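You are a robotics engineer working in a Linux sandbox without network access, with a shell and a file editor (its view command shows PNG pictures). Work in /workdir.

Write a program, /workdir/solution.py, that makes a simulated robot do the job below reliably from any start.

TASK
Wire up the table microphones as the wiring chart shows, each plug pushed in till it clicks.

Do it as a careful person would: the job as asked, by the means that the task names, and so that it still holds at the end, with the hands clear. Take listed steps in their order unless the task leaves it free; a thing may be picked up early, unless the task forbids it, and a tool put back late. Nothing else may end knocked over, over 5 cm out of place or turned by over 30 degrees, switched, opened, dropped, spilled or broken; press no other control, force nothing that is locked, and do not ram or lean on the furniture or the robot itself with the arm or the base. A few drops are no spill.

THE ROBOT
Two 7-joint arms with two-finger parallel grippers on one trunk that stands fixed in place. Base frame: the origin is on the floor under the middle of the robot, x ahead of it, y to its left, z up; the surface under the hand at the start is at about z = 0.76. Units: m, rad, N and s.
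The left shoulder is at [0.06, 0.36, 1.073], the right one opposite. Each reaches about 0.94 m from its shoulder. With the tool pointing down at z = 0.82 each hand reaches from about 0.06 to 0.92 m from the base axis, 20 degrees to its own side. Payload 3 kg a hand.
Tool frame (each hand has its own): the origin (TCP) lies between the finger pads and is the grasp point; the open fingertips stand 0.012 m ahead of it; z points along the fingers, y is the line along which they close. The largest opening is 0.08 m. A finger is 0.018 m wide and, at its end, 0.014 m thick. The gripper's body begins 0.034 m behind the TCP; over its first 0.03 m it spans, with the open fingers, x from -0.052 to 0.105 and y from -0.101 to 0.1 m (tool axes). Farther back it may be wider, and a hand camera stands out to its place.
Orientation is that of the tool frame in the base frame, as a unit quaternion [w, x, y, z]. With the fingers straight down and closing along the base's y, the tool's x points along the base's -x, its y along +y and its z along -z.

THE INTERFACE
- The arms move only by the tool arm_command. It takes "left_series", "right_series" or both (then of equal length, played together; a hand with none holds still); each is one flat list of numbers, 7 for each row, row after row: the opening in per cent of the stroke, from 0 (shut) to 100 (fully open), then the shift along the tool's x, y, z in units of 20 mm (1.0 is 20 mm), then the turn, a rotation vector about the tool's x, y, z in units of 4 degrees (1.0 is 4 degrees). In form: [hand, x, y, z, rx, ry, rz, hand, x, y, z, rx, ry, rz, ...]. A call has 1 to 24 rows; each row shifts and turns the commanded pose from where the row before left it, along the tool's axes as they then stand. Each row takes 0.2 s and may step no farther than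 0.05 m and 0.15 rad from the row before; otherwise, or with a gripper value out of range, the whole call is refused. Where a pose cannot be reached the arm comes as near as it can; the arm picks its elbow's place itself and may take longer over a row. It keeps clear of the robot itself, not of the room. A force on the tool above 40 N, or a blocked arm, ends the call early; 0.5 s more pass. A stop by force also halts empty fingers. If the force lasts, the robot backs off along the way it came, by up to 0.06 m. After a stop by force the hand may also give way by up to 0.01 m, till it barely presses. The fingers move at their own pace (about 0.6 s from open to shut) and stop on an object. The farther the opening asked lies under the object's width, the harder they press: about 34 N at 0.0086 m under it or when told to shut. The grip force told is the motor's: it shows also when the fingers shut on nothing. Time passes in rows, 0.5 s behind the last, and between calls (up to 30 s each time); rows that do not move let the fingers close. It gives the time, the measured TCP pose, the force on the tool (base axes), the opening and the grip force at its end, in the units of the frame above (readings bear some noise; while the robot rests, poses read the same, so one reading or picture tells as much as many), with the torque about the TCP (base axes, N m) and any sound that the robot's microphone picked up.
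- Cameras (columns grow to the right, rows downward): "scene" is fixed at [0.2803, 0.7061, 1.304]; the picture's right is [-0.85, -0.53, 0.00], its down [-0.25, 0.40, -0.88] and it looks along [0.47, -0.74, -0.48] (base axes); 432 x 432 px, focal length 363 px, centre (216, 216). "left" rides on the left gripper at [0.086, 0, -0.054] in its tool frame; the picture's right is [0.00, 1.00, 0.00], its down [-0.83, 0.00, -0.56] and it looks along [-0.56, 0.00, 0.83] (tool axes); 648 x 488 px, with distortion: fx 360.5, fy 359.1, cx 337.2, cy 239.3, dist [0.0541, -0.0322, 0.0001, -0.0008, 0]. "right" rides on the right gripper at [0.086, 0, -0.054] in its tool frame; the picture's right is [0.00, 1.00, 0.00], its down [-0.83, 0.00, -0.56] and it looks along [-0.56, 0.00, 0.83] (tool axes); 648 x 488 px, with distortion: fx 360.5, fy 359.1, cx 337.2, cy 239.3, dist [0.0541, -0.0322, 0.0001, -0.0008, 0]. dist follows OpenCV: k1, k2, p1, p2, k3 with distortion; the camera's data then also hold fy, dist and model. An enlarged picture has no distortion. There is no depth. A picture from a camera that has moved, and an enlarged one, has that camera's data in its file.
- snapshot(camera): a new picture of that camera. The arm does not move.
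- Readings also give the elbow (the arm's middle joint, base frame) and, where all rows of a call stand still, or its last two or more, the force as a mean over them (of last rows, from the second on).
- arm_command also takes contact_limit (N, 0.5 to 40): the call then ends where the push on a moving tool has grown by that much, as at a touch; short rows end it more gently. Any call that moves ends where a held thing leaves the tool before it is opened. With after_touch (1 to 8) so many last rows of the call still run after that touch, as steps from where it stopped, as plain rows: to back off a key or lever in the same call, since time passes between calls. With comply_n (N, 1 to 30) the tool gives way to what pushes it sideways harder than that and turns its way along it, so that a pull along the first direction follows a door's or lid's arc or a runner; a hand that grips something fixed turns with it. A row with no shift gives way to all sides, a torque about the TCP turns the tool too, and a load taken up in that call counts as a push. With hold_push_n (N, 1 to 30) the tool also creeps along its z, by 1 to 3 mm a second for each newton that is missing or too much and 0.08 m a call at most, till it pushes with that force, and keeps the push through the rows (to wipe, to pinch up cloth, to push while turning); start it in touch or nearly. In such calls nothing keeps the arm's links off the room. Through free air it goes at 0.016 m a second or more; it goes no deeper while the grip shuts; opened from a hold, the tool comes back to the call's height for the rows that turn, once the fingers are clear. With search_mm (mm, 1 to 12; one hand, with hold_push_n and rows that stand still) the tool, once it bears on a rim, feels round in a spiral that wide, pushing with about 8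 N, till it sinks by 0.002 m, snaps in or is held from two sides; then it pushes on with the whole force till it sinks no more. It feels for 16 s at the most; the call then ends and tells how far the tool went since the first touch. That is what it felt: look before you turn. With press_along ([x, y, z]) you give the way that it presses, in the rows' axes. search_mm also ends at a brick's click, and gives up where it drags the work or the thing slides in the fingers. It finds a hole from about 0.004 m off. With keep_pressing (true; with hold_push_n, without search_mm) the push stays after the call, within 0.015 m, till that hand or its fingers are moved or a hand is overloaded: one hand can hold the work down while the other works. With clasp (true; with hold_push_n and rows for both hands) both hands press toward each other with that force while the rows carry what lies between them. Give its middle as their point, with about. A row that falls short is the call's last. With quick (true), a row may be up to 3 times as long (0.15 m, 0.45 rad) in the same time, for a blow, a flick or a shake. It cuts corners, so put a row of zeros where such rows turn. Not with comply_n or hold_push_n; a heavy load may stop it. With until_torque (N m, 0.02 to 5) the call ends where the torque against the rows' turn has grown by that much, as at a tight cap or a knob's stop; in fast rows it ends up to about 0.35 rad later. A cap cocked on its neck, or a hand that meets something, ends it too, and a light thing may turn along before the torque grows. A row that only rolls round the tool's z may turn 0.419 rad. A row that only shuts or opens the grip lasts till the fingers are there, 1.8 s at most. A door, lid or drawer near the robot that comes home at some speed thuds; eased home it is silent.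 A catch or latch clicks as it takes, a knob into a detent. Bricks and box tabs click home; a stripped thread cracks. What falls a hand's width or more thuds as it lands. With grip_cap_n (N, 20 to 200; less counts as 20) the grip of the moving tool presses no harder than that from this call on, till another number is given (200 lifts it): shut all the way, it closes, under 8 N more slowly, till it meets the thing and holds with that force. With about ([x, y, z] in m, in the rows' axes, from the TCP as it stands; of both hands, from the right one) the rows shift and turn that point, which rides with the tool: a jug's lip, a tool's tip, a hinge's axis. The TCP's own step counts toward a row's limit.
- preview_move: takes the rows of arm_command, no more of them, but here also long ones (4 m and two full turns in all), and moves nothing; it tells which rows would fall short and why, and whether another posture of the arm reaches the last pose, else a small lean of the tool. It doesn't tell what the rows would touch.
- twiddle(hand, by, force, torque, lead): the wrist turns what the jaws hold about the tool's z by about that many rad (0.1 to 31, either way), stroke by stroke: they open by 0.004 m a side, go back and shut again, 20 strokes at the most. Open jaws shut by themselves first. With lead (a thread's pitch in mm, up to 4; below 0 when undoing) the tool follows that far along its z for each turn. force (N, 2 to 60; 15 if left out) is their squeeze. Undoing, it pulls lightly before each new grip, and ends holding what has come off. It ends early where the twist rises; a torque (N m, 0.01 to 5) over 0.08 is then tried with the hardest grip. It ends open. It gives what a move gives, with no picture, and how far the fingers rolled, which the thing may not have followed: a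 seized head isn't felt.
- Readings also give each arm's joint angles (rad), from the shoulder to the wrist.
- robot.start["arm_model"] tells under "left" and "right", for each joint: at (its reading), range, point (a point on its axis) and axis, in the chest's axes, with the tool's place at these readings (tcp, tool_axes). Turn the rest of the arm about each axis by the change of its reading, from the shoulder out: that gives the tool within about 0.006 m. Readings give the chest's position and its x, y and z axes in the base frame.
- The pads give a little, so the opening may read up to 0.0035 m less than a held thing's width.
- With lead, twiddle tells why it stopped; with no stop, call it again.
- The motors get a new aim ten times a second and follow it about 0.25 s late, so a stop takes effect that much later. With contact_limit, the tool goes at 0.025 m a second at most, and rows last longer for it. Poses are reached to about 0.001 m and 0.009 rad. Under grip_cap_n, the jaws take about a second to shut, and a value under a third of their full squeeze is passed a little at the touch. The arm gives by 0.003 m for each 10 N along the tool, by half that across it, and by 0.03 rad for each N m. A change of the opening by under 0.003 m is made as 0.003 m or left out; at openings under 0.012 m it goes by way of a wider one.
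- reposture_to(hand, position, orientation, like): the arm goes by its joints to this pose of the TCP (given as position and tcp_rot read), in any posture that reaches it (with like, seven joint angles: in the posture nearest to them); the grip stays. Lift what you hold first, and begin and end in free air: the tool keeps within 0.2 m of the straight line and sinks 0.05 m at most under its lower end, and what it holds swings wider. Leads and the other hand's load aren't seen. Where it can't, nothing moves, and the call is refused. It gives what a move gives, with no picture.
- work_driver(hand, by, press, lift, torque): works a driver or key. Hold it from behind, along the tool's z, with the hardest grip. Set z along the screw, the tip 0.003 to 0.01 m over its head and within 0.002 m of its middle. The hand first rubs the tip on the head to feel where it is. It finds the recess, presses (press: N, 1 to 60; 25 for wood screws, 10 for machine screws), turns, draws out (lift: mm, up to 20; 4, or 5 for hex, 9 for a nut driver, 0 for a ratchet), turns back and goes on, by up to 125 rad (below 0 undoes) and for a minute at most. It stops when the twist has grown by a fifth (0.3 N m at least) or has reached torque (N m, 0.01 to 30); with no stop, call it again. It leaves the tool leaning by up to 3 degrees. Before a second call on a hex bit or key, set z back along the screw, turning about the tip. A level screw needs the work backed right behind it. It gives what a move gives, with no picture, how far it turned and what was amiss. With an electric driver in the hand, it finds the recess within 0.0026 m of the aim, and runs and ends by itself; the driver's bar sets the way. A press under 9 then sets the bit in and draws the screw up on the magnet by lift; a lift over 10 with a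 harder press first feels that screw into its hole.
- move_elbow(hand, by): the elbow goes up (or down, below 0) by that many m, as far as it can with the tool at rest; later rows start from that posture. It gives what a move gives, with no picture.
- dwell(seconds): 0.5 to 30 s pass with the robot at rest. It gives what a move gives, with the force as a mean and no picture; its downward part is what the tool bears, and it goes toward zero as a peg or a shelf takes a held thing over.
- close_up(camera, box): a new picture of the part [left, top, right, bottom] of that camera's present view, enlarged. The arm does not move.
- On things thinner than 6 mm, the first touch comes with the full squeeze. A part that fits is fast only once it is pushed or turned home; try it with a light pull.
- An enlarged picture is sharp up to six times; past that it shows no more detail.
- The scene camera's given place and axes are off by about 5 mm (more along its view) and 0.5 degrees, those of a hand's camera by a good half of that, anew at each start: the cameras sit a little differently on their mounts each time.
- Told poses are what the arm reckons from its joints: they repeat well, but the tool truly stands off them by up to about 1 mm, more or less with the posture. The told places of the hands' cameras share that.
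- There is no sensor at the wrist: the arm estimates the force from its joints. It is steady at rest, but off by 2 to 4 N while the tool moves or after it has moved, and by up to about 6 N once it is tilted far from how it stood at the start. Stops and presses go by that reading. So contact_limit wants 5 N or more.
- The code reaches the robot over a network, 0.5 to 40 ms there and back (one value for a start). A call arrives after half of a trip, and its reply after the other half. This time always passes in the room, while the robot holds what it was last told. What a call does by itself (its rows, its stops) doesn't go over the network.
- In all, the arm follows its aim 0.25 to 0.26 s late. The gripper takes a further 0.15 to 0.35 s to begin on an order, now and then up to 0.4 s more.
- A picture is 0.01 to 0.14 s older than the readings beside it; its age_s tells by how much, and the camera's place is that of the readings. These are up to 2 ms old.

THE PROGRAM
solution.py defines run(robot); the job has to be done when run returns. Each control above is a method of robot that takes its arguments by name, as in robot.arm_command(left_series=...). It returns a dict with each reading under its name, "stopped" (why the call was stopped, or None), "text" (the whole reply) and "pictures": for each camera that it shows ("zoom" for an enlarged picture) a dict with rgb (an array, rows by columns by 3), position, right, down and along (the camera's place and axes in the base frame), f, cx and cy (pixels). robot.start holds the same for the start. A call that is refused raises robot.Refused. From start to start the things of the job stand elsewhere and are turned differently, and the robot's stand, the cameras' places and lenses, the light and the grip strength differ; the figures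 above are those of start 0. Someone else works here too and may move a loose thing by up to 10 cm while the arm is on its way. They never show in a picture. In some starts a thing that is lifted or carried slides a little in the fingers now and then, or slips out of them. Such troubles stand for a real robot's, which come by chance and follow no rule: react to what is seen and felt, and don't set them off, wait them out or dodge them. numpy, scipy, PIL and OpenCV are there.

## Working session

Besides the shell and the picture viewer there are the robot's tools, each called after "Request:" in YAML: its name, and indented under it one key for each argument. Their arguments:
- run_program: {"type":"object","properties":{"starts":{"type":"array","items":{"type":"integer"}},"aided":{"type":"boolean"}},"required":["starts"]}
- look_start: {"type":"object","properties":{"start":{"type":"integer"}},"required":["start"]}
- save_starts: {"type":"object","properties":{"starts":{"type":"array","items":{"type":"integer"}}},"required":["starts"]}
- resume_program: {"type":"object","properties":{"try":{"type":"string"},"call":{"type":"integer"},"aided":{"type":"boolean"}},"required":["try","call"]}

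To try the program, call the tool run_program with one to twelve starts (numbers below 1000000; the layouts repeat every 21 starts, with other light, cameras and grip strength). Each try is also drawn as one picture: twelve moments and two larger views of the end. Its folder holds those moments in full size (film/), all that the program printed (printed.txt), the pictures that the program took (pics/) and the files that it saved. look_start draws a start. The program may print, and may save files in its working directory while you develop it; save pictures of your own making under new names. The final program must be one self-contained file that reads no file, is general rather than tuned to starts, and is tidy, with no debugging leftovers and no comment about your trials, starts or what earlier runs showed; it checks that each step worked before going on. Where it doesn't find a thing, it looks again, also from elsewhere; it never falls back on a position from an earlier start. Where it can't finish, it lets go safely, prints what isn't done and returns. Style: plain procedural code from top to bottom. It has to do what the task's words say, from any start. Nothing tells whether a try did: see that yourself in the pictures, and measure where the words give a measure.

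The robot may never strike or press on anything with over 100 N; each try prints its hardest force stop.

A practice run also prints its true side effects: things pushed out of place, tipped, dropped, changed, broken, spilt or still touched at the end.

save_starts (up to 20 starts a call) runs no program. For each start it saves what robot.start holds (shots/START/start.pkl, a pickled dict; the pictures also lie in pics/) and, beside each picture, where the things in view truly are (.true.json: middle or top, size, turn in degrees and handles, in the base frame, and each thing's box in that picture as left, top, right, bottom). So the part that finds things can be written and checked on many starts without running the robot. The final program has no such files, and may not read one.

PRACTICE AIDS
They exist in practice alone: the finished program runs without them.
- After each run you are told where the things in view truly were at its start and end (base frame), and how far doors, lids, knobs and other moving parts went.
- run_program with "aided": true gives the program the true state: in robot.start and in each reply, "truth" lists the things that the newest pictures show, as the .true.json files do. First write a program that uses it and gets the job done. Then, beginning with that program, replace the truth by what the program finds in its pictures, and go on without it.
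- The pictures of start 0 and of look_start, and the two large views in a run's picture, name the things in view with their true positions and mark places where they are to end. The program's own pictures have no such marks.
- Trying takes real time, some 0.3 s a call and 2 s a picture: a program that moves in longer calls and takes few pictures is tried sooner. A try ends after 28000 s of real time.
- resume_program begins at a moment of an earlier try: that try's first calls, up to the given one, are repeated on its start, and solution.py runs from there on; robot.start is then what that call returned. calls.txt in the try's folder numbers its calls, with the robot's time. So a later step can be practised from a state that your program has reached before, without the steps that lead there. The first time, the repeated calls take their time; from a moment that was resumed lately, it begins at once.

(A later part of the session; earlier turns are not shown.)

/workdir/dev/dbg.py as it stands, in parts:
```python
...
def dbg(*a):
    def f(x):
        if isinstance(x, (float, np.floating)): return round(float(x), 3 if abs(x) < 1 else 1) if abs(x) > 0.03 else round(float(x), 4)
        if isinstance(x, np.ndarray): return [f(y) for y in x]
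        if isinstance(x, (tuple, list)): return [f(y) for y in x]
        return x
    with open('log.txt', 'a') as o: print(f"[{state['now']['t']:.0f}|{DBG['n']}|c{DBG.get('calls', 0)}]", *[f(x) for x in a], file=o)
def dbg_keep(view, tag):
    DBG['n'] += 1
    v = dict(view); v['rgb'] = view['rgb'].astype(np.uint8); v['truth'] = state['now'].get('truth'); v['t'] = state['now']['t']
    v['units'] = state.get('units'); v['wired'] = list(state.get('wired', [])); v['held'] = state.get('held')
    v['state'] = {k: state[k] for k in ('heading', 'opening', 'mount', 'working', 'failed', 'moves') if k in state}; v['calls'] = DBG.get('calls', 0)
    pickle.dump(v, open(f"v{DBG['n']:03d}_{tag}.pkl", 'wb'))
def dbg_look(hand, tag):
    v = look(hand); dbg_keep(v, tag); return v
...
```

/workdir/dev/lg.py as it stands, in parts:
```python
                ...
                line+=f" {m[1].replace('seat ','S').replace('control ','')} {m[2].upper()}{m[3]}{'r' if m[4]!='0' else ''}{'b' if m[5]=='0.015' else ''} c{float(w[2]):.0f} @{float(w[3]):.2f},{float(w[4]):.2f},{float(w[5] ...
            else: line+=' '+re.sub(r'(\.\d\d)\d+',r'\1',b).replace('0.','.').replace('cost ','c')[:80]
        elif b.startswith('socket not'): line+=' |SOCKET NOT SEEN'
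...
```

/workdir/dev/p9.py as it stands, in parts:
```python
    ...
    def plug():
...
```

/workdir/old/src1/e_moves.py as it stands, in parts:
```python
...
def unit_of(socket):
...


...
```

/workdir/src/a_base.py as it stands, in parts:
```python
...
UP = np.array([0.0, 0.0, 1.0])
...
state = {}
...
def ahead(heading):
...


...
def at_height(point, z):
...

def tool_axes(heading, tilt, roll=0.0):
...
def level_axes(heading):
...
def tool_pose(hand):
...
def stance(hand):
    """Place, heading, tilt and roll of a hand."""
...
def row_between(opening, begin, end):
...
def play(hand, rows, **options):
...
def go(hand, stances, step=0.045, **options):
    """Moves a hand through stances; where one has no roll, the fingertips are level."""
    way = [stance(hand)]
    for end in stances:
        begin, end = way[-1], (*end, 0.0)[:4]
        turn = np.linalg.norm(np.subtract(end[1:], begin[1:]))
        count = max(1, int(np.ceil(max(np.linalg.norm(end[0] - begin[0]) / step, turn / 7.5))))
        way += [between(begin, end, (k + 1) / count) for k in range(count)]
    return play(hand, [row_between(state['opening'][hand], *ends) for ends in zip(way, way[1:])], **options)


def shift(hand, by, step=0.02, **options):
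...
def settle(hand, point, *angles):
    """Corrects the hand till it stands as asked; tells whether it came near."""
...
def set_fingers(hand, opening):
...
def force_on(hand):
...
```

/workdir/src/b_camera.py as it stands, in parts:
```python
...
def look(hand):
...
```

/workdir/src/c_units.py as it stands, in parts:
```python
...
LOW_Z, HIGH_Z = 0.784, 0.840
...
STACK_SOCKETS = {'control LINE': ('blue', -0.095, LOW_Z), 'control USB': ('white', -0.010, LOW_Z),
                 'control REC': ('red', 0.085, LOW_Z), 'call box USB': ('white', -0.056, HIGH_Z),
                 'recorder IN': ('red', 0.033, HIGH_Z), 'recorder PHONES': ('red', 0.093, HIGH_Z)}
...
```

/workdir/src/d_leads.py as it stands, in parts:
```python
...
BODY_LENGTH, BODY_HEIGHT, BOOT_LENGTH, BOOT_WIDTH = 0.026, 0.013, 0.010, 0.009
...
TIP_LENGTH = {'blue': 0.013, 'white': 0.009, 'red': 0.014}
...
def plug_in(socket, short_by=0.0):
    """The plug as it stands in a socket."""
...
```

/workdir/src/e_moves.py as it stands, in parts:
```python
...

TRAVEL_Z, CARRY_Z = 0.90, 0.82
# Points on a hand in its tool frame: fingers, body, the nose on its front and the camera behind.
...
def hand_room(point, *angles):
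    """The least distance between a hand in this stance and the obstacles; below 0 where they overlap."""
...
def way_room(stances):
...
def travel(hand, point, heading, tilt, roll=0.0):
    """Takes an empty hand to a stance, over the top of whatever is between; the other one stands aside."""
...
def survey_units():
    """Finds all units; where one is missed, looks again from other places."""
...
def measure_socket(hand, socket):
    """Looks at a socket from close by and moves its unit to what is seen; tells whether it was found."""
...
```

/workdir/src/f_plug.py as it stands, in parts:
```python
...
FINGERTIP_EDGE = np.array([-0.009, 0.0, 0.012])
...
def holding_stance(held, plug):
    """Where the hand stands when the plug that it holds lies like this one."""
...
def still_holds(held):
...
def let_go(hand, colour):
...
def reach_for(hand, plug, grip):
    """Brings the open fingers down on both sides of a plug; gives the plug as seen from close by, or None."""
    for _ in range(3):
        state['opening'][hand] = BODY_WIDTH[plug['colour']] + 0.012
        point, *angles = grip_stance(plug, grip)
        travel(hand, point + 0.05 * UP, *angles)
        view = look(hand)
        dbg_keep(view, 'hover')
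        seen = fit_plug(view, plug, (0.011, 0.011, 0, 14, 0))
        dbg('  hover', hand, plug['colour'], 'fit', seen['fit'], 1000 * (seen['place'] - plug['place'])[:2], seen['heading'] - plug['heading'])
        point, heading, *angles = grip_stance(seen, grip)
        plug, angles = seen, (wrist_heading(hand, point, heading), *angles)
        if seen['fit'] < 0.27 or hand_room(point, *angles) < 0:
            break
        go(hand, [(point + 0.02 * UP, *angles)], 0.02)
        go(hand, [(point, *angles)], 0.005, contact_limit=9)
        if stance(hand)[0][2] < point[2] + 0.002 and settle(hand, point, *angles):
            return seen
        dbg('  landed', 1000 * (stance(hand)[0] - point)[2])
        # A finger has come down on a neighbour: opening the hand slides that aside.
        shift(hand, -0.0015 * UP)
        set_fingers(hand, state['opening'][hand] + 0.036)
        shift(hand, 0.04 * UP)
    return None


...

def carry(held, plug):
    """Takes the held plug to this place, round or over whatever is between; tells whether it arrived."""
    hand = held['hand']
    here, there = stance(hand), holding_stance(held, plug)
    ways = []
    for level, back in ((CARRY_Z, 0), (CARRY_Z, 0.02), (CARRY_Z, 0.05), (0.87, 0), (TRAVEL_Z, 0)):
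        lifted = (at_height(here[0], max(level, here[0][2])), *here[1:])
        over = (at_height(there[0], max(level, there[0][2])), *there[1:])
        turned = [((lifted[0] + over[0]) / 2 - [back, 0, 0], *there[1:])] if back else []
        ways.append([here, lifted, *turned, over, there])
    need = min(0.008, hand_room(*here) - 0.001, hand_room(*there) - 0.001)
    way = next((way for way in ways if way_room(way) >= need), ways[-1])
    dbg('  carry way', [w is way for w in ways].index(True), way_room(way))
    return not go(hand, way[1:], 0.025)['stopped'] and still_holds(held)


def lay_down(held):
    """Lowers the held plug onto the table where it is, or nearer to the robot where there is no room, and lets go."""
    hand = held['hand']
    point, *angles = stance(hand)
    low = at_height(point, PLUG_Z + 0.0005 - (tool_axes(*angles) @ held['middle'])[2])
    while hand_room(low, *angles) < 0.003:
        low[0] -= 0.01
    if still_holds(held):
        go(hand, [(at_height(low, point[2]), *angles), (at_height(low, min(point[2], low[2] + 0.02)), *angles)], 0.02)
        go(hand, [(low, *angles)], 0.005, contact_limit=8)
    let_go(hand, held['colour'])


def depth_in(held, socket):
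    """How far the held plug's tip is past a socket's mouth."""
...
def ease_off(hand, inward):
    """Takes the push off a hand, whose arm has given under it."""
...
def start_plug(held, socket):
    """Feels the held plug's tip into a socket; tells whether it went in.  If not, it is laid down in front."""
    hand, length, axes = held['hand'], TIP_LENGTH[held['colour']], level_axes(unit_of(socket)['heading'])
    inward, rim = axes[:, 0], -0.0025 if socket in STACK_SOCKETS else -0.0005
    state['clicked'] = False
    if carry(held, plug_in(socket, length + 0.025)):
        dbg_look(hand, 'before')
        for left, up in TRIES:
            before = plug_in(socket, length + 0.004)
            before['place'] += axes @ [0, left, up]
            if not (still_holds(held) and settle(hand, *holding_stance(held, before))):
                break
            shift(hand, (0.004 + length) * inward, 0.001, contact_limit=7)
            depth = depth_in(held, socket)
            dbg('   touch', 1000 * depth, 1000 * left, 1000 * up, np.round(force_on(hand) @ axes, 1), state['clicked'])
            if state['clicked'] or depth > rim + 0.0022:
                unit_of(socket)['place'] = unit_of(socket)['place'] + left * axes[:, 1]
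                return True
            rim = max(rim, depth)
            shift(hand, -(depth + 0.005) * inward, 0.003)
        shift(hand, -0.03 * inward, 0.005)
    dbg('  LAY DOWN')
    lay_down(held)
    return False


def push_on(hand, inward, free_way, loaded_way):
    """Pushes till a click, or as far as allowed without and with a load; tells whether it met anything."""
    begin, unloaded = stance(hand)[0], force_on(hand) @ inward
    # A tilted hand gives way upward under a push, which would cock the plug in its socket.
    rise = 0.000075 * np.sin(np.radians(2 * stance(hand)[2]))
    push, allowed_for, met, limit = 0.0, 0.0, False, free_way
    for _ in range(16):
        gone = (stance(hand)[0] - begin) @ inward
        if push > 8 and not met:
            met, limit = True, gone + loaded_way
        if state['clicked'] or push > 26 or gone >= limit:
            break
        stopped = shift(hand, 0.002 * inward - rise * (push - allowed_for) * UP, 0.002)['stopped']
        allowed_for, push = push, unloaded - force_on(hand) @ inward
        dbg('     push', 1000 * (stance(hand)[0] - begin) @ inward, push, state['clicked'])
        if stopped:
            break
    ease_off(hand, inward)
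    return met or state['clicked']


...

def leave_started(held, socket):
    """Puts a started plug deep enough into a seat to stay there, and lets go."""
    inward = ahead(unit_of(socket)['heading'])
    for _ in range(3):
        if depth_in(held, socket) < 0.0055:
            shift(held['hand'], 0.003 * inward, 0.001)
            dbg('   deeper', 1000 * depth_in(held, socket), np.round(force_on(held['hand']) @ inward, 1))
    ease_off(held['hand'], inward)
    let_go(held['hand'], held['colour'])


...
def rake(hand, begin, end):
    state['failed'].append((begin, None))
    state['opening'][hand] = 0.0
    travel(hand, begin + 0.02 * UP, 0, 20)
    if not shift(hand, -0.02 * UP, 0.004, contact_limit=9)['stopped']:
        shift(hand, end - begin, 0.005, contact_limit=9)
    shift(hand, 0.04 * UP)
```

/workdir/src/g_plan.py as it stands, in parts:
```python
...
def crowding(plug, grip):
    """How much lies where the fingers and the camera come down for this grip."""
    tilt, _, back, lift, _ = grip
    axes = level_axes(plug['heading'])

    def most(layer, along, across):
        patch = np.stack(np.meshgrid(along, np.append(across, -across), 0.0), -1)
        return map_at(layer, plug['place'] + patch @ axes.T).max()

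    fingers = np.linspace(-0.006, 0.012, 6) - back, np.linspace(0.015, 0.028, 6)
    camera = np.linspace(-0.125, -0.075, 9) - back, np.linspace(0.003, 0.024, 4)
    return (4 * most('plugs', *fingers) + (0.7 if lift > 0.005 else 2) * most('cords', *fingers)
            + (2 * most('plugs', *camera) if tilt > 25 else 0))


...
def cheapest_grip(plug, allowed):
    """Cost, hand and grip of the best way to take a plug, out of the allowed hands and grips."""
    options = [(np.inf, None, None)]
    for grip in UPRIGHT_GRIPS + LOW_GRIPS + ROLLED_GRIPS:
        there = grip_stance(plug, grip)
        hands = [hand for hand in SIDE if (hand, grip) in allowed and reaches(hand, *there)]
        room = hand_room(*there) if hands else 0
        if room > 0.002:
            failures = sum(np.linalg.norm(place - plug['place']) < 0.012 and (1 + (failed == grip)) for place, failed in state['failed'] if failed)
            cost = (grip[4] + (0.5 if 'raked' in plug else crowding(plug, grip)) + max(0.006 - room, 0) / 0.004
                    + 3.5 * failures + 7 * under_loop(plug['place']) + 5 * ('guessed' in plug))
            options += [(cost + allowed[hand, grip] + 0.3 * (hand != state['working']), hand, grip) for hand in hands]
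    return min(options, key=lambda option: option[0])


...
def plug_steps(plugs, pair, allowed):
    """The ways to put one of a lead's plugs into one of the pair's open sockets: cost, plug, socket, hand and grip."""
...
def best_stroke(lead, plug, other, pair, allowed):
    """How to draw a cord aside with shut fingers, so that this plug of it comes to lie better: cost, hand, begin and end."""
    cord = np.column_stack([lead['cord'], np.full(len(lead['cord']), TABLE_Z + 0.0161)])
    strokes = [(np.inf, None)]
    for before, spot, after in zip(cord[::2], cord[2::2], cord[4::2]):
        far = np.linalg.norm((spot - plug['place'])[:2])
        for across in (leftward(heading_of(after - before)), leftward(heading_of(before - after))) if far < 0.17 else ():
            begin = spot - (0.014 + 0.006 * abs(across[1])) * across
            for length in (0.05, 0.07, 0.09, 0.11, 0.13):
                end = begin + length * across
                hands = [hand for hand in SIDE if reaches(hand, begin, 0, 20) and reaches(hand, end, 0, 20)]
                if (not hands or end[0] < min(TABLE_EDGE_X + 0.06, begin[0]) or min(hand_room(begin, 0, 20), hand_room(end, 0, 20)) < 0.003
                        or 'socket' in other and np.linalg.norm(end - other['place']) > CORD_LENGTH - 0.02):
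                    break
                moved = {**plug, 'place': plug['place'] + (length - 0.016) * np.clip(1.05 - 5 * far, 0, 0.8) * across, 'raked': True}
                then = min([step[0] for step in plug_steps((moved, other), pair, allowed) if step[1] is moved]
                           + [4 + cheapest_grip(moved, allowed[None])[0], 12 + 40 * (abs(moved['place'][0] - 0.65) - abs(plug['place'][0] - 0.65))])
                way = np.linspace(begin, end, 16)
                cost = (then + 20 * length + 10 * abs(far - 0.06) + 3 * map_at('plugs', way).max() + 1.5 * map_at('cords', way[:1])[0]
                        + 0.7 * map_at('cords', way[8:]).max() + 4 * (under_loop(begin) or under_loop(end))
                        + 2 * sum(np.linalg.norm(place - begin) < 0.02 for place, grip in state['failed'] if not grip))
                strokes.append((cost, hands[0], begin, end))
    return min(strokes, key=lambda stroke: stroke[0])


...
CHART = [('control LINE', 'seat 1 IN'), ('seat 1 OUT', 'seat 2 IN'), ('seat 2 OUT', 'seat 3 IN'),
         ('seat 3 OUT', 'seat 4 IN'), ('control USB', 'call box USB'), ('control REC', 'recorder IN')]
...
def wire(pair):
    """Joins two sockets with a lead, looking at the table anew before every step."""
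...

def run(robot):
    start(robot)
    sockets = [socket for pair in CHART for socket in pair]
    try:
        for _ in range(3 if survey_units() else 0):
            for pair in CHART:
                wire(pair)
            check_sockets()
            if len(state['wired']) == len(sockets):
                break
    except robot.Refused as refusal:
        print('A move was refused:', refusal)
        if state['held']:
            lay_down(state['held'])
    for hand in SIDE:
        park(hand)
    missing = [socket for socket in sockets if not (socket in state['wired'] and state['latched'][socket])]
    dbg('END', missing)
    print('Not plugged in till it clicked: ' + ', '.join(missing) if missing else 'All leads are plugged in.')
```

View /workdir/v/a.png

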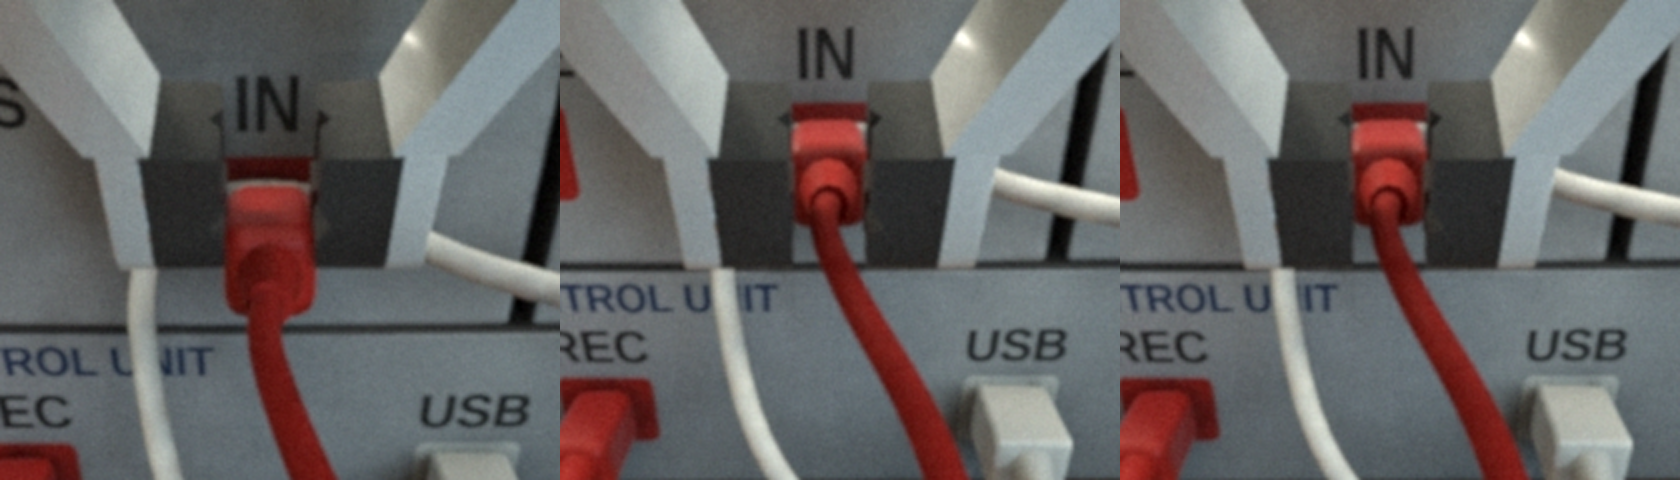

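```bash
cd /workdir
python3 - <<'EOF'
def sub(f,a,b,n=1):
    s=open(f).read(); assert s.count(a)>=1,(f,a); open(f,'w').write(s.replace(a,b,n))
def cut(f,a,b,new):
    s=open(f).read(); i=s.index(a); j=s.index(b,i); open(f,'w').write(s[:i]+new+s[j:])
P='src/f_plug.py'
cut(P,'def carry(','def lay_down(','''def carry(held, plug):
    """Takes the held plug to this place, round or over whatever is between; tells whether it arrived."""
    hand = held['hand']
    here, there = stance(hand), holding_stance(held, plug)
    lowest = OVER_LOOPS_Z if any(plug_in(socket)['place'][2] > LOW_Z for socket in state['wired']) else CARRY_Z
    toward = (there[0] - here[0]) / np.linalg.norm(there[0] - here[0])
    ways = []
    for level, back in ((lowest, 0), (lowest, 0.02), (lowest, 0.05), (OVER_LOOPS_Z, 0), (TRAVEL_Z, 0)):
        # A high lift goes aslant, so as not to draw the cord taut.
        lifted = (at_height(here[0] + 0.4 * (level - CARRY_Z) * toward, max(level, here[0][2])), *here[1:])
        over = (at_height(there[0], max(level, there[0][2])), *there[1:])
        turned = [((lifted[0] + over[0]) / 2 - [back, 0, 0], *there[1:])] if back else []
        ways.append([here, lifted, *turned, over, there])
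    need = min(0.008, hand_room(*here) - 0.001, hand_room(*there) - 0.001)
    way = next((way for way in ways if way_room(way) >= need), ways[-1])
    dbg('  carry way', [w is way for w in ways].index(True), way_room(way))
    return not go(hand, way[1:], 0.025)['stopped'] and still_holds(held)


''')
sub(P,"if carry(held, plug_in(socket, length + 0.025)):","if carry(held, plug_in(socket, length + 0.011)):")
sub(P,'''        travel(hand, point + 0.05 * UP, *angles)
        view = look(hand)
        dbg_keep(view, 'hover')''','''        if travel(hand, point + 0.05 * UP, *angles)['stopped']:
            break
        view = look(hand)
        dbg_keep(view, 'hover')''')
cut(P,'def push_on(','def leave_started(','''def push_on(hand, inward, unloaded, force, free_way):
    """Pushes in short steps till a click, this force, or the end of the way; tells whether it met anything."""
    begin, push, allowed_for, met, limit = stance(hand)[0], 0.0, 0.0, False, free_way
    # A tilted hand gives way upward under a push, which would cock the plug in its socket.
    rise = 0.000075 * np.sin(np.radians(2 * stance(hand)[2]))
    for _ in range(16):
        gone = (stance(hand)[0] - begin) @ inward
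        if push > 8 and not met:
            met, limit = True, gone + 0.0065
        if state['clicked'] or push > force or gone >= limit:
            break
        stopped = shift(hand, 0.002 * inward - rise * (push - allowed_for) * UP)['stopped']
        allowed_for, push = push, unloaded - force_on(hand) @ inward
        dbg('     push', 1000 * (stance(hand)[0] - begin) @ inward, push, state['clicked'])
        if stopped:
            break
    return met


def work_in(hand, axes, unloaded):
    """Pushes harder and harder on a plug's shoulders while leading its tail round, which frees a cocked plug."""
    begin, inward, aside = stance(hand)[0], axes[:, 0], np.zeros(3)
    for step in range(12):
        if state['clicked'] or (stance(hand)[0] - begin) @ inward > 0.006:
            break
        missing = 14 + 0.7 * step - (unloaded - force_on(hand) @ inward)
        before, aside = aside, axes @ [0, 0.002 * np.sin(step * np.pi / 2), 0.0007 + 0.002 * np.cos(step * np.pi / 2)]
        shift(hand, aside - before + np.clip(missing / 5000, -0.001, 0.0015) * inward)
        dbg('     push', 1000 * (stance(hand)[0] - begin) @ inward, unloaded - force_on(hand) @ inward, state['clicked'])
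    shift(hand, -aside)


def tap(hand, inward):
    """Draws the fingers back and brings them forward briskly; the lagging arm goes about half as far as it is told."""
    shift(hand, -0.014 * inward, 0.004)
    point, *angles = stance(hand)
    way = [(point + reach * inward, *angles) for reach in (0, 0.047, 0.002, 0.008)]
    play(hand, [row_between(state['opening'][hand], *ends) for ends in zip(way, way[1:])])


def push_shoulders(held, socket):
    """Lets go of a plug in the stack, so that it can set itself straight, and pushes on its shoulders.

    Where the stack slides away from that, the plug gets a tap, which the stack's own mass stands against.
    """
    hand, unit, home = held['hand'], unit_of(socket), plug_in(socket)['place']
    axes, angles = level_axes(unit['heading']), (stance(hand)[1], 20, 0)
    inward, (point, tool) = axes[:, 0], tool_pose(hand)
    reach = BODY_LENGTH / 2 * inward + tool_axes(*angles) @ FINGERTIP_EDGE
    behind = at_height(point + tool @ held['middle'], home[2]) - reach - 0.006 * inward
    set_fingers(hand, held['width'] + 0.007)
    go(hand, [(behind, *angles)], 0.005)
    settle(hand, behind, *angles)
    set_fingers(hand, BOOT_WIDTH + 0.001)
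    dbg('  SHOULDERS'); dbg_look(hand, 'shoulders')
    for attempt in range(4):
        unloaded = force_on(hand) @ inward
        if not push_on(hand, inward, unloaded, 8, 0.022):
            break
        if attempt == 0:
            work_in(hand, axes, unloaded)
        ease_off(hand, inward)
        shoved = np.linalg.norm(unit['place'] - unit['first place']) + (stance(hand)[0] + reach - home) @ inward
        if state['clicked'] or shoved > 0.03:
            break
        tap(hand, inward)
        dbg('  TAP', 1000 * shoved, state['clicked'])


def push_home(held, socket):
    """Pushes a started plug home in the stack; tells whether it is in the socket."""
    hand, inward = held['hand'], ahead(unit_of(socket)['heading'])
    push_on(hand, inward, force_on(hand) @ inward, 20, TIP_LENGTH[held['colour']] + 0.004 - depth_in(held, socket))
    ease_off(hand, inward)
    if not state['clicked']:
        push_shoulders(held, socket)
    let_go(hand, held['colour'])
    return state['clicked'] or not measure_socket(hand, socket)


''')
sub(P,'''    travel(hand, begin + 0.02 * UP, 0, 20)
    if not shift(hand, -0.02 * UP, 0.004, contact_limit=9)['stopped']:''','''    if not (travel(hand, begin + 0.02 * UP, 0, 20)['stopped'] or shift(hand, -0.02 * UP, 0.004, contact_limit=9)['stopped']):''')
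sub('src/e_moves.py',"TRAVEL_Z, CARRY_Z = 0.90, 0.82","TRAVEL_Z, OVER_LOOPS_Z, CARRY_Z = 0.90, 0.882, 0.82")
sub('src/a_base.py','''    """Moves a hand through stances; where one has no roll, the fingertips are level."""''','''    """Moves a hand through stances, slowly where it goes down among things; with no roll given, the fingertips are level."""''')
sub('src/a_base.py','''        count = max(1, int(np.ceil(max(np.linalg.norm(end[0] - begin[0]) / step, turn / 7.5))))''','''        sinking = min(begin[0][2], TRAVEL_Z) - end[0][2]
        count = max(1, int(np.ceil(max(np.linalg.norm(end[0] - begin[0]) / step, sinking / 0.018, turn / 7.5))))''')
G='src/g_plan.py'
sub(G,"return (4 * most('plugs', *fingers)","return (2.5 * most('plugs', *fingers)")
sub(G,"(0.5 if 'raked' in plug else crowding(plug, grip))","crowding(plug.get('raked from', plug), grip)")
sub(G,"""np.clip(1.05 - 5 * far, 0, 0.8) * across, 'raked': True}
                then = min([step[0] for step in plug_steps((moved, other), pair, allowed) if step[1] is moved]
                           + [4 + cheapest_grip(moved, allowed[None])[0], 12 + 40 * (abs(moved['place'][0] - 0.65) - abs(plug['place'][0] - 0.65))])
""","""np.clip(1.05 - 5 * far, 0, 0.8) * across, 'raked from': plug}
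                then = min([step[0] for step in plug_steps((moved, other), pair, allowed) if step[1] is moved] + [np.inf])
                if stuck:
                    nearer = abs(plug['place'][0] - 0.65) - abs(moved['place'][0] - 0.65)
                    then = min(then, 6 + cheapest_grip(moved, allowed[None])[0], 15 - 40 * nearer)
""")
sub(G,"    strokes = [(np.inf, None)]\n","    strokes, stuck = [(np.inf, None)], cheapest_grip(plug, allowed[None])[0] > 5\n")
sub(G,'''        for _ in range(3 if survey_units() else 0):
            for pair in CHART:
                wire(pair)
''','''        for last in (False, False, True) if survey_units() else ():
            for pair in CHART:
                if last or not bars_a_socket(pair):
                    wire(pair)
''')
sub(G,'''def run(robot):''','''def bars_a_socket(pair):
    """Whether this pair's upper plug would bar the way to a lower socket of the stack that comes before it."""
    return pair[1] in STACK_SOCKETS and any(lower in STACK_SOCKETS and lower not in state['wired'] for lower, _ in CHART[:CHART.index(pair)])


def run(robot):''')
EOF
sed -i 's/\.replace(.0\.., ..\.)//' dev/lg.py; python3 - <<'EOF'
s=open('/workdir/dev/lg.py').read()
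s=s.replace(""".replace('0.','.')""",""".replace(' 0.',' .').replace('-0.','-.')""")
open('/workdir/dev/lg.py','w').write(s)
EOF
dev/mk.sh; python3 dev/t_step.py 034_start48 7,22,31,43,140,149 0 2>&1| cut -c1-200 | head -4;  python3 dev/t_step.py 034_start48 140,149 4 | cut -c1-200; python3 dev/t_step.py 034_start51 105,111,123 4 | cut -c1-220; python3 dev/t_step.py 034_start47 7,10,19 0 | cut -c1-200;python3 dev/t_step.py 034_start50 7,10,13 0 | cut -c1-200
```

```text
 step rake cost 10.609 ['left', [0.684, 0.141, 0.776], [0.637, 0.125, 0.776]] of [[10.6, 'r'], [13.8, 'p'], [18.1, 'r'], [20.5, 'm'], [23.2, 'p'], [inf, 'p']]
 step rake cost 15.924 ['left', [0.678, 0.2, 0.776], [0.61, 0.186, 0.776]] of [[15.9, 'r'], [16.0, 'r'], [inf, 'p'], [inf, 'p'], [inf, 'p'], [inf, 'p']]
 step rake cost 18.416 ['left', [0.684, 0.104, 0.776], [0.655, 0.041, 0.776]] of [[18.4, 'r'], [19.6, 'r'], [inf, 'p'], [inf, 'p'], [inf, 'p'], [inf, 'p']]
 step plug_up cost 4.976 [[[0.682, 0.013], -60.0], 'seat 1 IN', 'left', [30, 0, 0.015, 0.002, 1.2]] of [[5.0, 'p'], [11.8, 'p'], [13.3, 'p'], [17.2, 'p']]
 step move_plug cost 11.339 [[[0.636, 0.337], 81.5], 'left', [20, 0, 0.005, 0.005, 0.0], [[0.637, 0.497], 88.601]] of [[11.3, 'm'], [15.6, 'p'], [18.2, 'r'], [18.4, 'p'], [21.3, 'r'], [22.8, 'm']]
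 step move_plug cost 15.89 [[[0.656, 0.332], 88.5], 'left', [10, -10, 0.004, 0.006, 1.0], [[0.615, 0.372], 92.931]] of [[15.9, 'm'], [16.4, 'r'], [22.7, 'r'], [23.3, 'p'], [28.2, 'm'], [inf, 'p']]
 step rake cost 23.007 ['left', [0.738, -0.017, 0.776], [0.62, -0.071, 0.776]] of [[23.0, 'r'], [inf, 'm'], [inf, 'p'], [inf, 'p'], [inf, 'r']]
 step rake cost 24.991 ['left', [0.752, -0.048, 0.776], [0.641, -0.115, 0.776]] of [[25.0, 'r'], [inf, 'm'], [inf, 'p'], [inf, 'p'], [inf, 'r']]
 step move_plug cost 13.694 [[[0.635, 0.238], 101.5], 'left', [20, 0, 0.005, 0.005, 0.0], [[0.659, 0.398], 98.533]] of [[13.7, 'm'], [20.0, 'r'], [29.0, 'r'], [inf, 'p'], [inf, 'p']]
 step rake cost 12.804 ['left', [0.723, 0.213, 0.776], [0.633, 0.204, 0.776]] of [[12.8, 'r'], [14.8, 'r'], [16.1, 'm'], [inf, 'p'], [inf, 'p'], [inf, 'p']]
 step move_plug cost 10.587 [[[0.704, -0.062], -78.5], 'left', [10, 10, 0.004, 0.006, 1.0], [[0.637, -0.142], -91.703]] of [[10.6, 'm'], [11.0, 'p'], [12.0, 'p'], [12.5, 'm'], [13.6, 'r'], [17.3, 'r']
 step rake cost 8.174 ['left', [0.702, -0.076, 0.776], [0.656, -0.128, 0.776]] of [[8.2, 'r'], [13.5, 'm'], [inf, 'p']]
 step rake cost 12.304 ['left', [0.707, 0.148, 0.776], [0.618, 0.139, 0.776]] of [[12.3, 'r'], [12.6, 'r'], [inf, 'p'], [inf, 'p'], [inf, 'p'], [inf, 'p']]
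 step move_plug cost 10.957 [[[0.712, -0.156], -67.0], 'right', [10, 10, 0.004, 0.006, 1.0], [[0.615, -0.316], -100.632]] of [[11.0, 'm'], [13.1, 'r'], [15.2, 'r'], [inf, 'p'], [inf, 'p'], [inf, 'p']]
 step rake cost 13.364 ['left', [0.699, 0.1, 0.776], [0.63, 0.09, 0.776]] of [[13.4, 'r'], [15.6, 'r'], [17.9, 'm'], [inf, 'p'], [inf, 'p'], [inf, 'p']]
```

Request:
run_program:
  starts: [69,65,55,59,60,61]
  aided: true

```text
start 69: the program ran to its end; ended at 1560 s after 1097 calls; force stops 4, the hardest at 40 N; side effects: mic lead1 a on the floor; mic lead1 b on the floor; picture: runs/038_start69/film.png
truly, at the start (base frame, m): red audio lead middle [0.62, 0.067, 0.763]; red audio plug middle [0.597, 0.231, 0.766], turned 7.0 degrees; red audio plug middle [0.644, -0.096, 0.766], turned -172.0 degrees; white usb lead middle [0.636, 0.179, 0.765]; white usb plug middle [0.666, 0.339, 0.766], turned -19.0 degrees; white usb plug middle [0.635, 0.018, 0.766], turned -178.0 degrees; blue network lead middle [0.644, 0.251, 0.763]; blue network plug middle [0.608, 0.411, 0.766], turned 9.0 degrees; blue network plug middle [0.68, 0.09, 0.766], turned -169.0 degrees; blue network lead middle [0.669, -0.216, 0.763]; blue network plug middle [0.696, -0.053, 0.766], turned -11.0 degrees; blue network plug middle [0.647, -0.379, 0.766], turned 174.0 degrees; blue network lead middle [0.622, -0.334, 0.763]; blue network plug middle [0.65, -0.172, 0.766], turned -10.0 degrees; blue network plug middle [0.595, -0.496, 0.766], turned 170.0 degrees; blue network lead middle [0.724, -0.331, 0.763]
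truly, at the end (base frame, m): red audio lead middle [0.472, -0.165, 0.003]; red audio plug middle [0.567, -0.299, 0.006], turned -142.0 degrees; red audio plug middle [0.387, -0.023, 0.006], turned 30.0 degrees; white usb plug middle [0.644, 0.214, 0.768], turned 103.0 degrees; blue network lead middle [0.676, 0.121, 0.782]; blue network plug middle [0.774, 0.072, 0.784], turned -90.0 degrees; blue network plug middle [0.74, 0.153, 0.784], turned -88.0 degrees; blue network lead middle [0.689, -0.2, 0.773]; blue network plug middle [0.776, -0.157, 0.784], turned -90.0 degrees; blue network plug middle [0.779, -0.248, 0.784], turned -85.0 degrees; blue network lead middle [0.693, -0.034, 0.78]; blue network plug middle [0.773, -0.093, 0.784], turned -88.0 degrees; blue network plug middle [0.775, 0.008, 0.784], turned -89.0 degrees; blue network lead middle [0.681, -0.344, 0.774]; blue network plug middle [0.781, -0.312, 0.784], turned -88.0 degrees; blue network plug middle [0.755, -0.406, 0.784], turned -98.0 degrees
Not plugged in till it clicked: control USB, call box USB, control REC, recorder IN

start 65: the program ran to its end; ended at 888 s after 681 calls; force stops 2, the hardest at 58 N; side effects: none; picture: runs/038_start65/film.png
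truly, at the start (base frame, m): red audio lead middle [0.627, -0.005, 0.763]; red audio plug middle [0.613, 0.16, 0.766], turned 5.0 degrees; red audio plug middle [0.64, -0.169, 0.766], turned -175.0 degrees; white usb lead middle [0.654, 0.076, 0.763]; white usb plug middle [0.662, 0.239, 0.766], turned -3.0 degrees; white usb plug middle [0.646, -0.086, 0.766], turned 177.0 degrees; blue network lead middle [0.699, 0.061, 0.763]; blue network plug middle [0.701, 0.225, 0.766], turned -1.0 degrees; blue network plug middle [0.698, -0.103, 0.766], turned 179.0 degrees; blue network lead middle [0.664, -0.37, 0.764]; blue network plug middle [0.722, -0.216, 0.766], turned -20.0 degrees; blue network plug middle [0.607, -0.524, 0.767], turned 160.0 degrees; blue network lead middle [0.628, -0.4, 0.763]; blue network plug middle [0.602, -0.238, 0.766], turned 9.0 degrees; blue network plug middle [0.654, -0.562, 0.766], turned -171.0 degrees; blue network lead middle [0.763, -0.452, 0.763]
truly, at the end (base frame, m): red audio lead middle [0.667, 0.129, 0.802]; red audio plug middle [0.757, 0.122, 0.84], turned -81.0 degrees; red audio plug middle [0.75, 0.173, 0.784], turned -81.0 degrees; white usb lead middle [0.68, 0.036, 0.803]; white usb plug middle [0.767, 0.033, 0.84], turned -82.0 degrees; white usb plug middle [0.76, 0.078, 0.784], turned -79.0 degrees; blue network lead middle [0.695, -0.053, 0.773]; blue network plug middle [0.775, -0.005, 0.784], turned -82.0 degrees; blue network plug middle [0.793, -0.083, 0.784], turned -87.0 degrees; blue network lead middle [0.706, -0.367, 0.775]; blue network plug middle [0.804, -0.31, 0.784], turned -84.0 degrees; blue network plug middle [0.783, -0.403, 0.784], turned -86.0 degrees; blue network lead middle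 [0.711, -0.215, 0.772]; blue network plug middle [0.793, -0.147, 0.784], turned -90.0 degrees; blue network plug middle [0.797, -0.246, 0.784], turned -82.0 degrees; blue network lead middle [0.706, -0.509, 0.773]
All leads are plugged in.

start 55: the program ran to its end; ended at 912 s after 696 calls; force stops 3, the hardest at 55 N; side effects: none; picture: runs/038_start55/film.png
truly, at the start (base frame, m): red audio lead middle [0.613, 0.093, 0.763]; red audio plug middle [0.625, 0.258, 0.766], turned -2.0 degrees; red audio plug middle [0.597, -0.071, 0.766], turned 175.0 degrees; white usb lead middle [0.633, 0.181, 0.763]; white usb plug middle [0.629, 0.343, 0.766], turned 5.0 degrees; white usb plug middle [0.635, 0.018, 0.766], turned -179.0 degrees; blue network lead middle [0.721, 0.097, 0.763]; blue network plug middle [0.68, 0.256, 0.766], turned 14.0 degrees; blue network plug middle [0.761, -0.063, 0.766], turned -166.0 degrees; blue network lead middle [0.592, -0.38, 0.763]; blue network plug middle [0.586, -0.216, 0.766], turned 2.0 degrees; blue network plug middle [0.598, -0.545, 0.766], turned -178.0 degrees; blue network lead middle [0.644, -0.288, 0.763]; blue network plug middle [0.65, -0.123, 0.766], turned -2.0 degrees; blue network plug middle [0.637, -0.452, 0.766], turned 178.0 degrees; blue network lead middle [0.75, -0.307, 0.763]
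truly, at the end (base frame, m): red audio plug middle [0.746, 0.267, 0.784], turned -88.0 degrees; red audio plug middle [0.747, 0.215, 0.84], turned -88.0 degrees; white usb lead middle [0.662, 0.137, 0.801]; white usb plug middle [0.747, 0.172, 0.784], turned -88.0 degrees; white usb plug middle [0.749, 0.126, 0.84], turned -87.0 degrees; blue network lead middle [0.686, 0.03, 0.773]; blue network plug middle [0.753, 0.087, 0.784], turned -88.0 degrees; blue network plug middle [0.789, 0.016, 0.784], turned -88.0 degrees; blue network lead middle [0.718, -0.281, 0.777]; blue network plug middle [0.794, -0.204, 0.784], turned -91.0 degrees; blue network plug middle [0.797, -0.306, 0.784], turned -81.0 degrees; blue network lead middle [0.703, -0.089, 0.773]; blue network plug middle [0.788, -0.047, 0.784], turned -93.0 degrees; blue network plug middle [0.794, -0.141, 0.784], turned -88.0 degrees; blue network lead middle [0.711, -0.393, 0.774]; blue network plug middle [0.805, -0.368, 0.784], turned -86.0 degrees
All leads are plugged in.

start 59: the program ran to its end; ended at 1832 s after 1368 calls; force stops 4, the hardest at 47 N; side effects: none; picture: runs/038_start59/film.png
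truly, at the start (base frame, m): red audio lead middle [0.582, 0.177, 0.764]; red audio plug middle [0.572, 0.339, 0.767], turned 10.0 degrees; red audio plug middle [0.578, 0.013, 0.766], turned -177.0 degrees; white usb lead middle [0.601, 0.295, 0.764]; white usb plug middle [0.61, 0.455, 0.766], turned -7.0 degrees; white usb plug middle [0.643, 0.146, 0.767], turned -147.0 degrees; blue network lead middle [0.718, 0.165, 0.763]; blue network plug middle [0.687, 0.326, 0.766], turned 11.0 degrees; blue network plug middle [0.749, 0.003, 0.766], turned -169.0 degrees; blue network lead middle [0.585, -0.268, 0.763]; blue network plug middle [0.577, -0.103, 0.766], turned 3.0 degrees; blue network plug middle [0.593, -0.432, 0.766], turned -177.0 degrees; blue network lead middle [0.66, -0.185, 0.763]; blue network plug middle [0.651, -0.021, 0.766], turned 3.0 degrees; blue network plug middle [0.668, -0.35, 0.766], turned -177.0 degrees; blue network lead middle [0.721, -0.307, 0.763]
truly, at the end (base frame, m): red audio lead middle [0.651, 0.325, 0.8]; red audio plug middle [0.729, 0.375, 0.784], turned -80.0 degrees; red audio plug middle [0.74, 0.324, 0.84], turned -80.0 degrees; white usb lead middle [0.667, 0.269, 0.812]; white usb plug middle [0.745, 0.281, 0.784], turned -80.0 degrees; white usb plug middle [0.754, 0.236, 0.84], turned -80.0 degrees; blue network lead middle [0.689, 0.099, 0.773]; blue network plug middle [0.763, 0.198, 0.784], turned -79.0 degrees; blue network plug middle [0.765, 0.062, 0.784], turned -63.0 degrees; blue network lead middle [0.701, -0.116, 0.782]; blue network plug middle [0.794, 0.005, 0.784], turned -62.0 degrees; blue network plug middle [0.703, -0.206, 0.784], turned -12.0 degrees; blue network lead middle [0.69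, -0.253, 0.78]; blue network plug middle [0.605, -0.129, 0.767], turned 72.0 degrees; blue network plug middle [0.775, -0.364, 0.784], turned -87.0 degrees; blue network lead middle [0.765, -0.313, 0.795]
Not plugged in till it clicked: seat 3 OUT

start 60: the program ran to its end; ended at 776 s after 588 calls; force stops 0; side effects: none; picture: runs/038_start60/film.png
truly, at the start (base frame, m): red audio lead middle [0.597, 0.114, 0.763]; red audio plug middle [0.613, 0.278, 0.766], turned -5.0 degrees; red audio plug middle [0.582, -0.051, 0.766], turned 175.0 degrees; white usb lead middle [0.657, 0.212, 0.763]; white usb plug middle [0.669, 0.374, 0.766], turned -4.0 degrees; white usb plug middle [0.646, 0.05, 0.766], turned 176.0 degrees; blue network lead middle [0.706, 0.148, 0.763]; blue network plug middle [0.728, 0.311, 0.766], turned -8.0 degrees; blue network plug middle [0.684, -0.015, 0.766], turned 172.0 degrees; blue network lead middle [0.642, -0.274, 0.763]; blue network plug middle [0.674, -0.112, 0.766], turned -11.0 degrees; blue network plug middle [0.61, -0.435, 0.766], turned 169.0 degrees; blue network lead middle [0.755, -0.249, 0.763]; blue network plug middle [0.756, -0.085, 0.766], turned -2.0 degrees; blue network plug middle [0.769, -0.413, 0.766], turned -170.0 degrees; blue network lead middle [0.731, -0.354, 0.763]
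truly, at the end (base frame, m): red audio plug middle [0.756, 0.232, 0.839], turned -83.0 degrees; white usb lead middle [0.676, 0.15, 0.803]; white usb plug middle [0.763, 0.144, 0.84], turned -85.0 degrees; white usb plug middle [0.758, 0.189, 0.784], turned -82.0 degrees; blue network lead middle [0.692, 0.051, 0.773]; blue network plug middle [0.768, 0.106, 0.784], turned -86.0 degrees; blue network plug middle [0.792, 0.015, 0.784], turned -87.0 degrees; blue network lead middle [0.705, -0.088, 0.773]; blue network plug middle [0.792, -0.047, 0.784], turned -92.0 degrees; blue network plug middle [0.793, -0.14, 0.784], turned -87.0 degrees; blue network lead middle [0.714, -0.414, 0.773]; blue network plug middle [0.801, -0.37, 0.784], turned -90.0 degrees; blue network plug middle [0.804, -0.468, 0.784], turned -89.0 degrees; blue network lead middle [0.709, -0.252, 0.773]; blue network plug middle [0.794, -0.202, 0.784], turned -93.0 degrees; blue network plug middle [0.798, -0.307, 0.784], turned -85.0 degrees
All leads are plugged in.

start 61: the program ran to its end; ended at 790 s after 609 calls; force stops 3, the hardest at 40 N; side effects: none; picture: runs/038_start61/film.png
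truly, at the start (base frame, m): red audio lead middle [0.612, 0.135, 0.763]; red audio plug middle [0.632, 0.299, 0.766], turned -7.0 degrees; red audio plug middle [0.591, -0.029, 0.766], turned 173.0 degrees; white usb lead middle [0.67, 0.193, 0.763]; white usb plug middle [0.693, 0.354, 0.766], turned -8.0 degrees; white usb plug middle [0.648, 0.032, 0.766], turned 172.0 degrees; blue network lead middle [0.725, 0.173, 0.763]; blue network plug middle [0.734, 0.338, 0.766], turned -3.0 degrees; blue network plug middle [0.715, 0.009, 0.766], turned 177.0 degrees; blue network lead middle [0.595, -0.311, 0.763]; blue network plug middle [0.581, -0.147, 0.766], turned 5.0 degrees; blue network plug middle [0.609, -0.475, 0.766], turned -175.0 degrees; blue network lead middle [0.756, -0.373, 0.763]; blue network plug middle [0.734, -0.21, 0.766], turned 8.0 degrees; blue network plug middle [0.779, -0.536, 0.766], turned -172.0 degrees; blue network lead middle [0.715, -0.311, 0.763]
truly, at the end (base frame, m): red audio lead middle [0.7, 0.23, 0.801]; red audio plug middle [0.784, 0.277, 0.784], turned -81.0 degrees; red audio plug middle [0.792, 0.226, 0.84], turned -81.0 degrees; white usb lead middle [0.715, 0.141, 0.804]; white usb plug middle [0.803, 0.138, 0.84], turned -83.0 degrees; white usb plug middle [0.796, 0.183, 0.784], turned -81.0 degrees; blue network lead middle [0.703, 0.055, 0.773]; blue network plug middle [0.811, 0.099, 0.784], turned -82.0 degrees; blue network plug middle [0.769, 0.01, 0.784], turned -84.0 degrees; blue network lead middle [0.693, -0.097, 0.773]; blue network plug middle [0.773, -0.052, 0.784], turned -89.0 degrees; blue network plug middle [0.79, -0.142, 0.784], turned -87.0 degrees; blue network lead middle [0.731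, -0.398, 0.773]; blue network plug middle [0.805, -0.357, 0.784], turned -89.0 degrees; blue network plug middle [0.835, -0.442, 0.784], turned -97.0 degrees; blue network lead middle [0.708, -0.249, 0.773]
All leads are plugged in.
```

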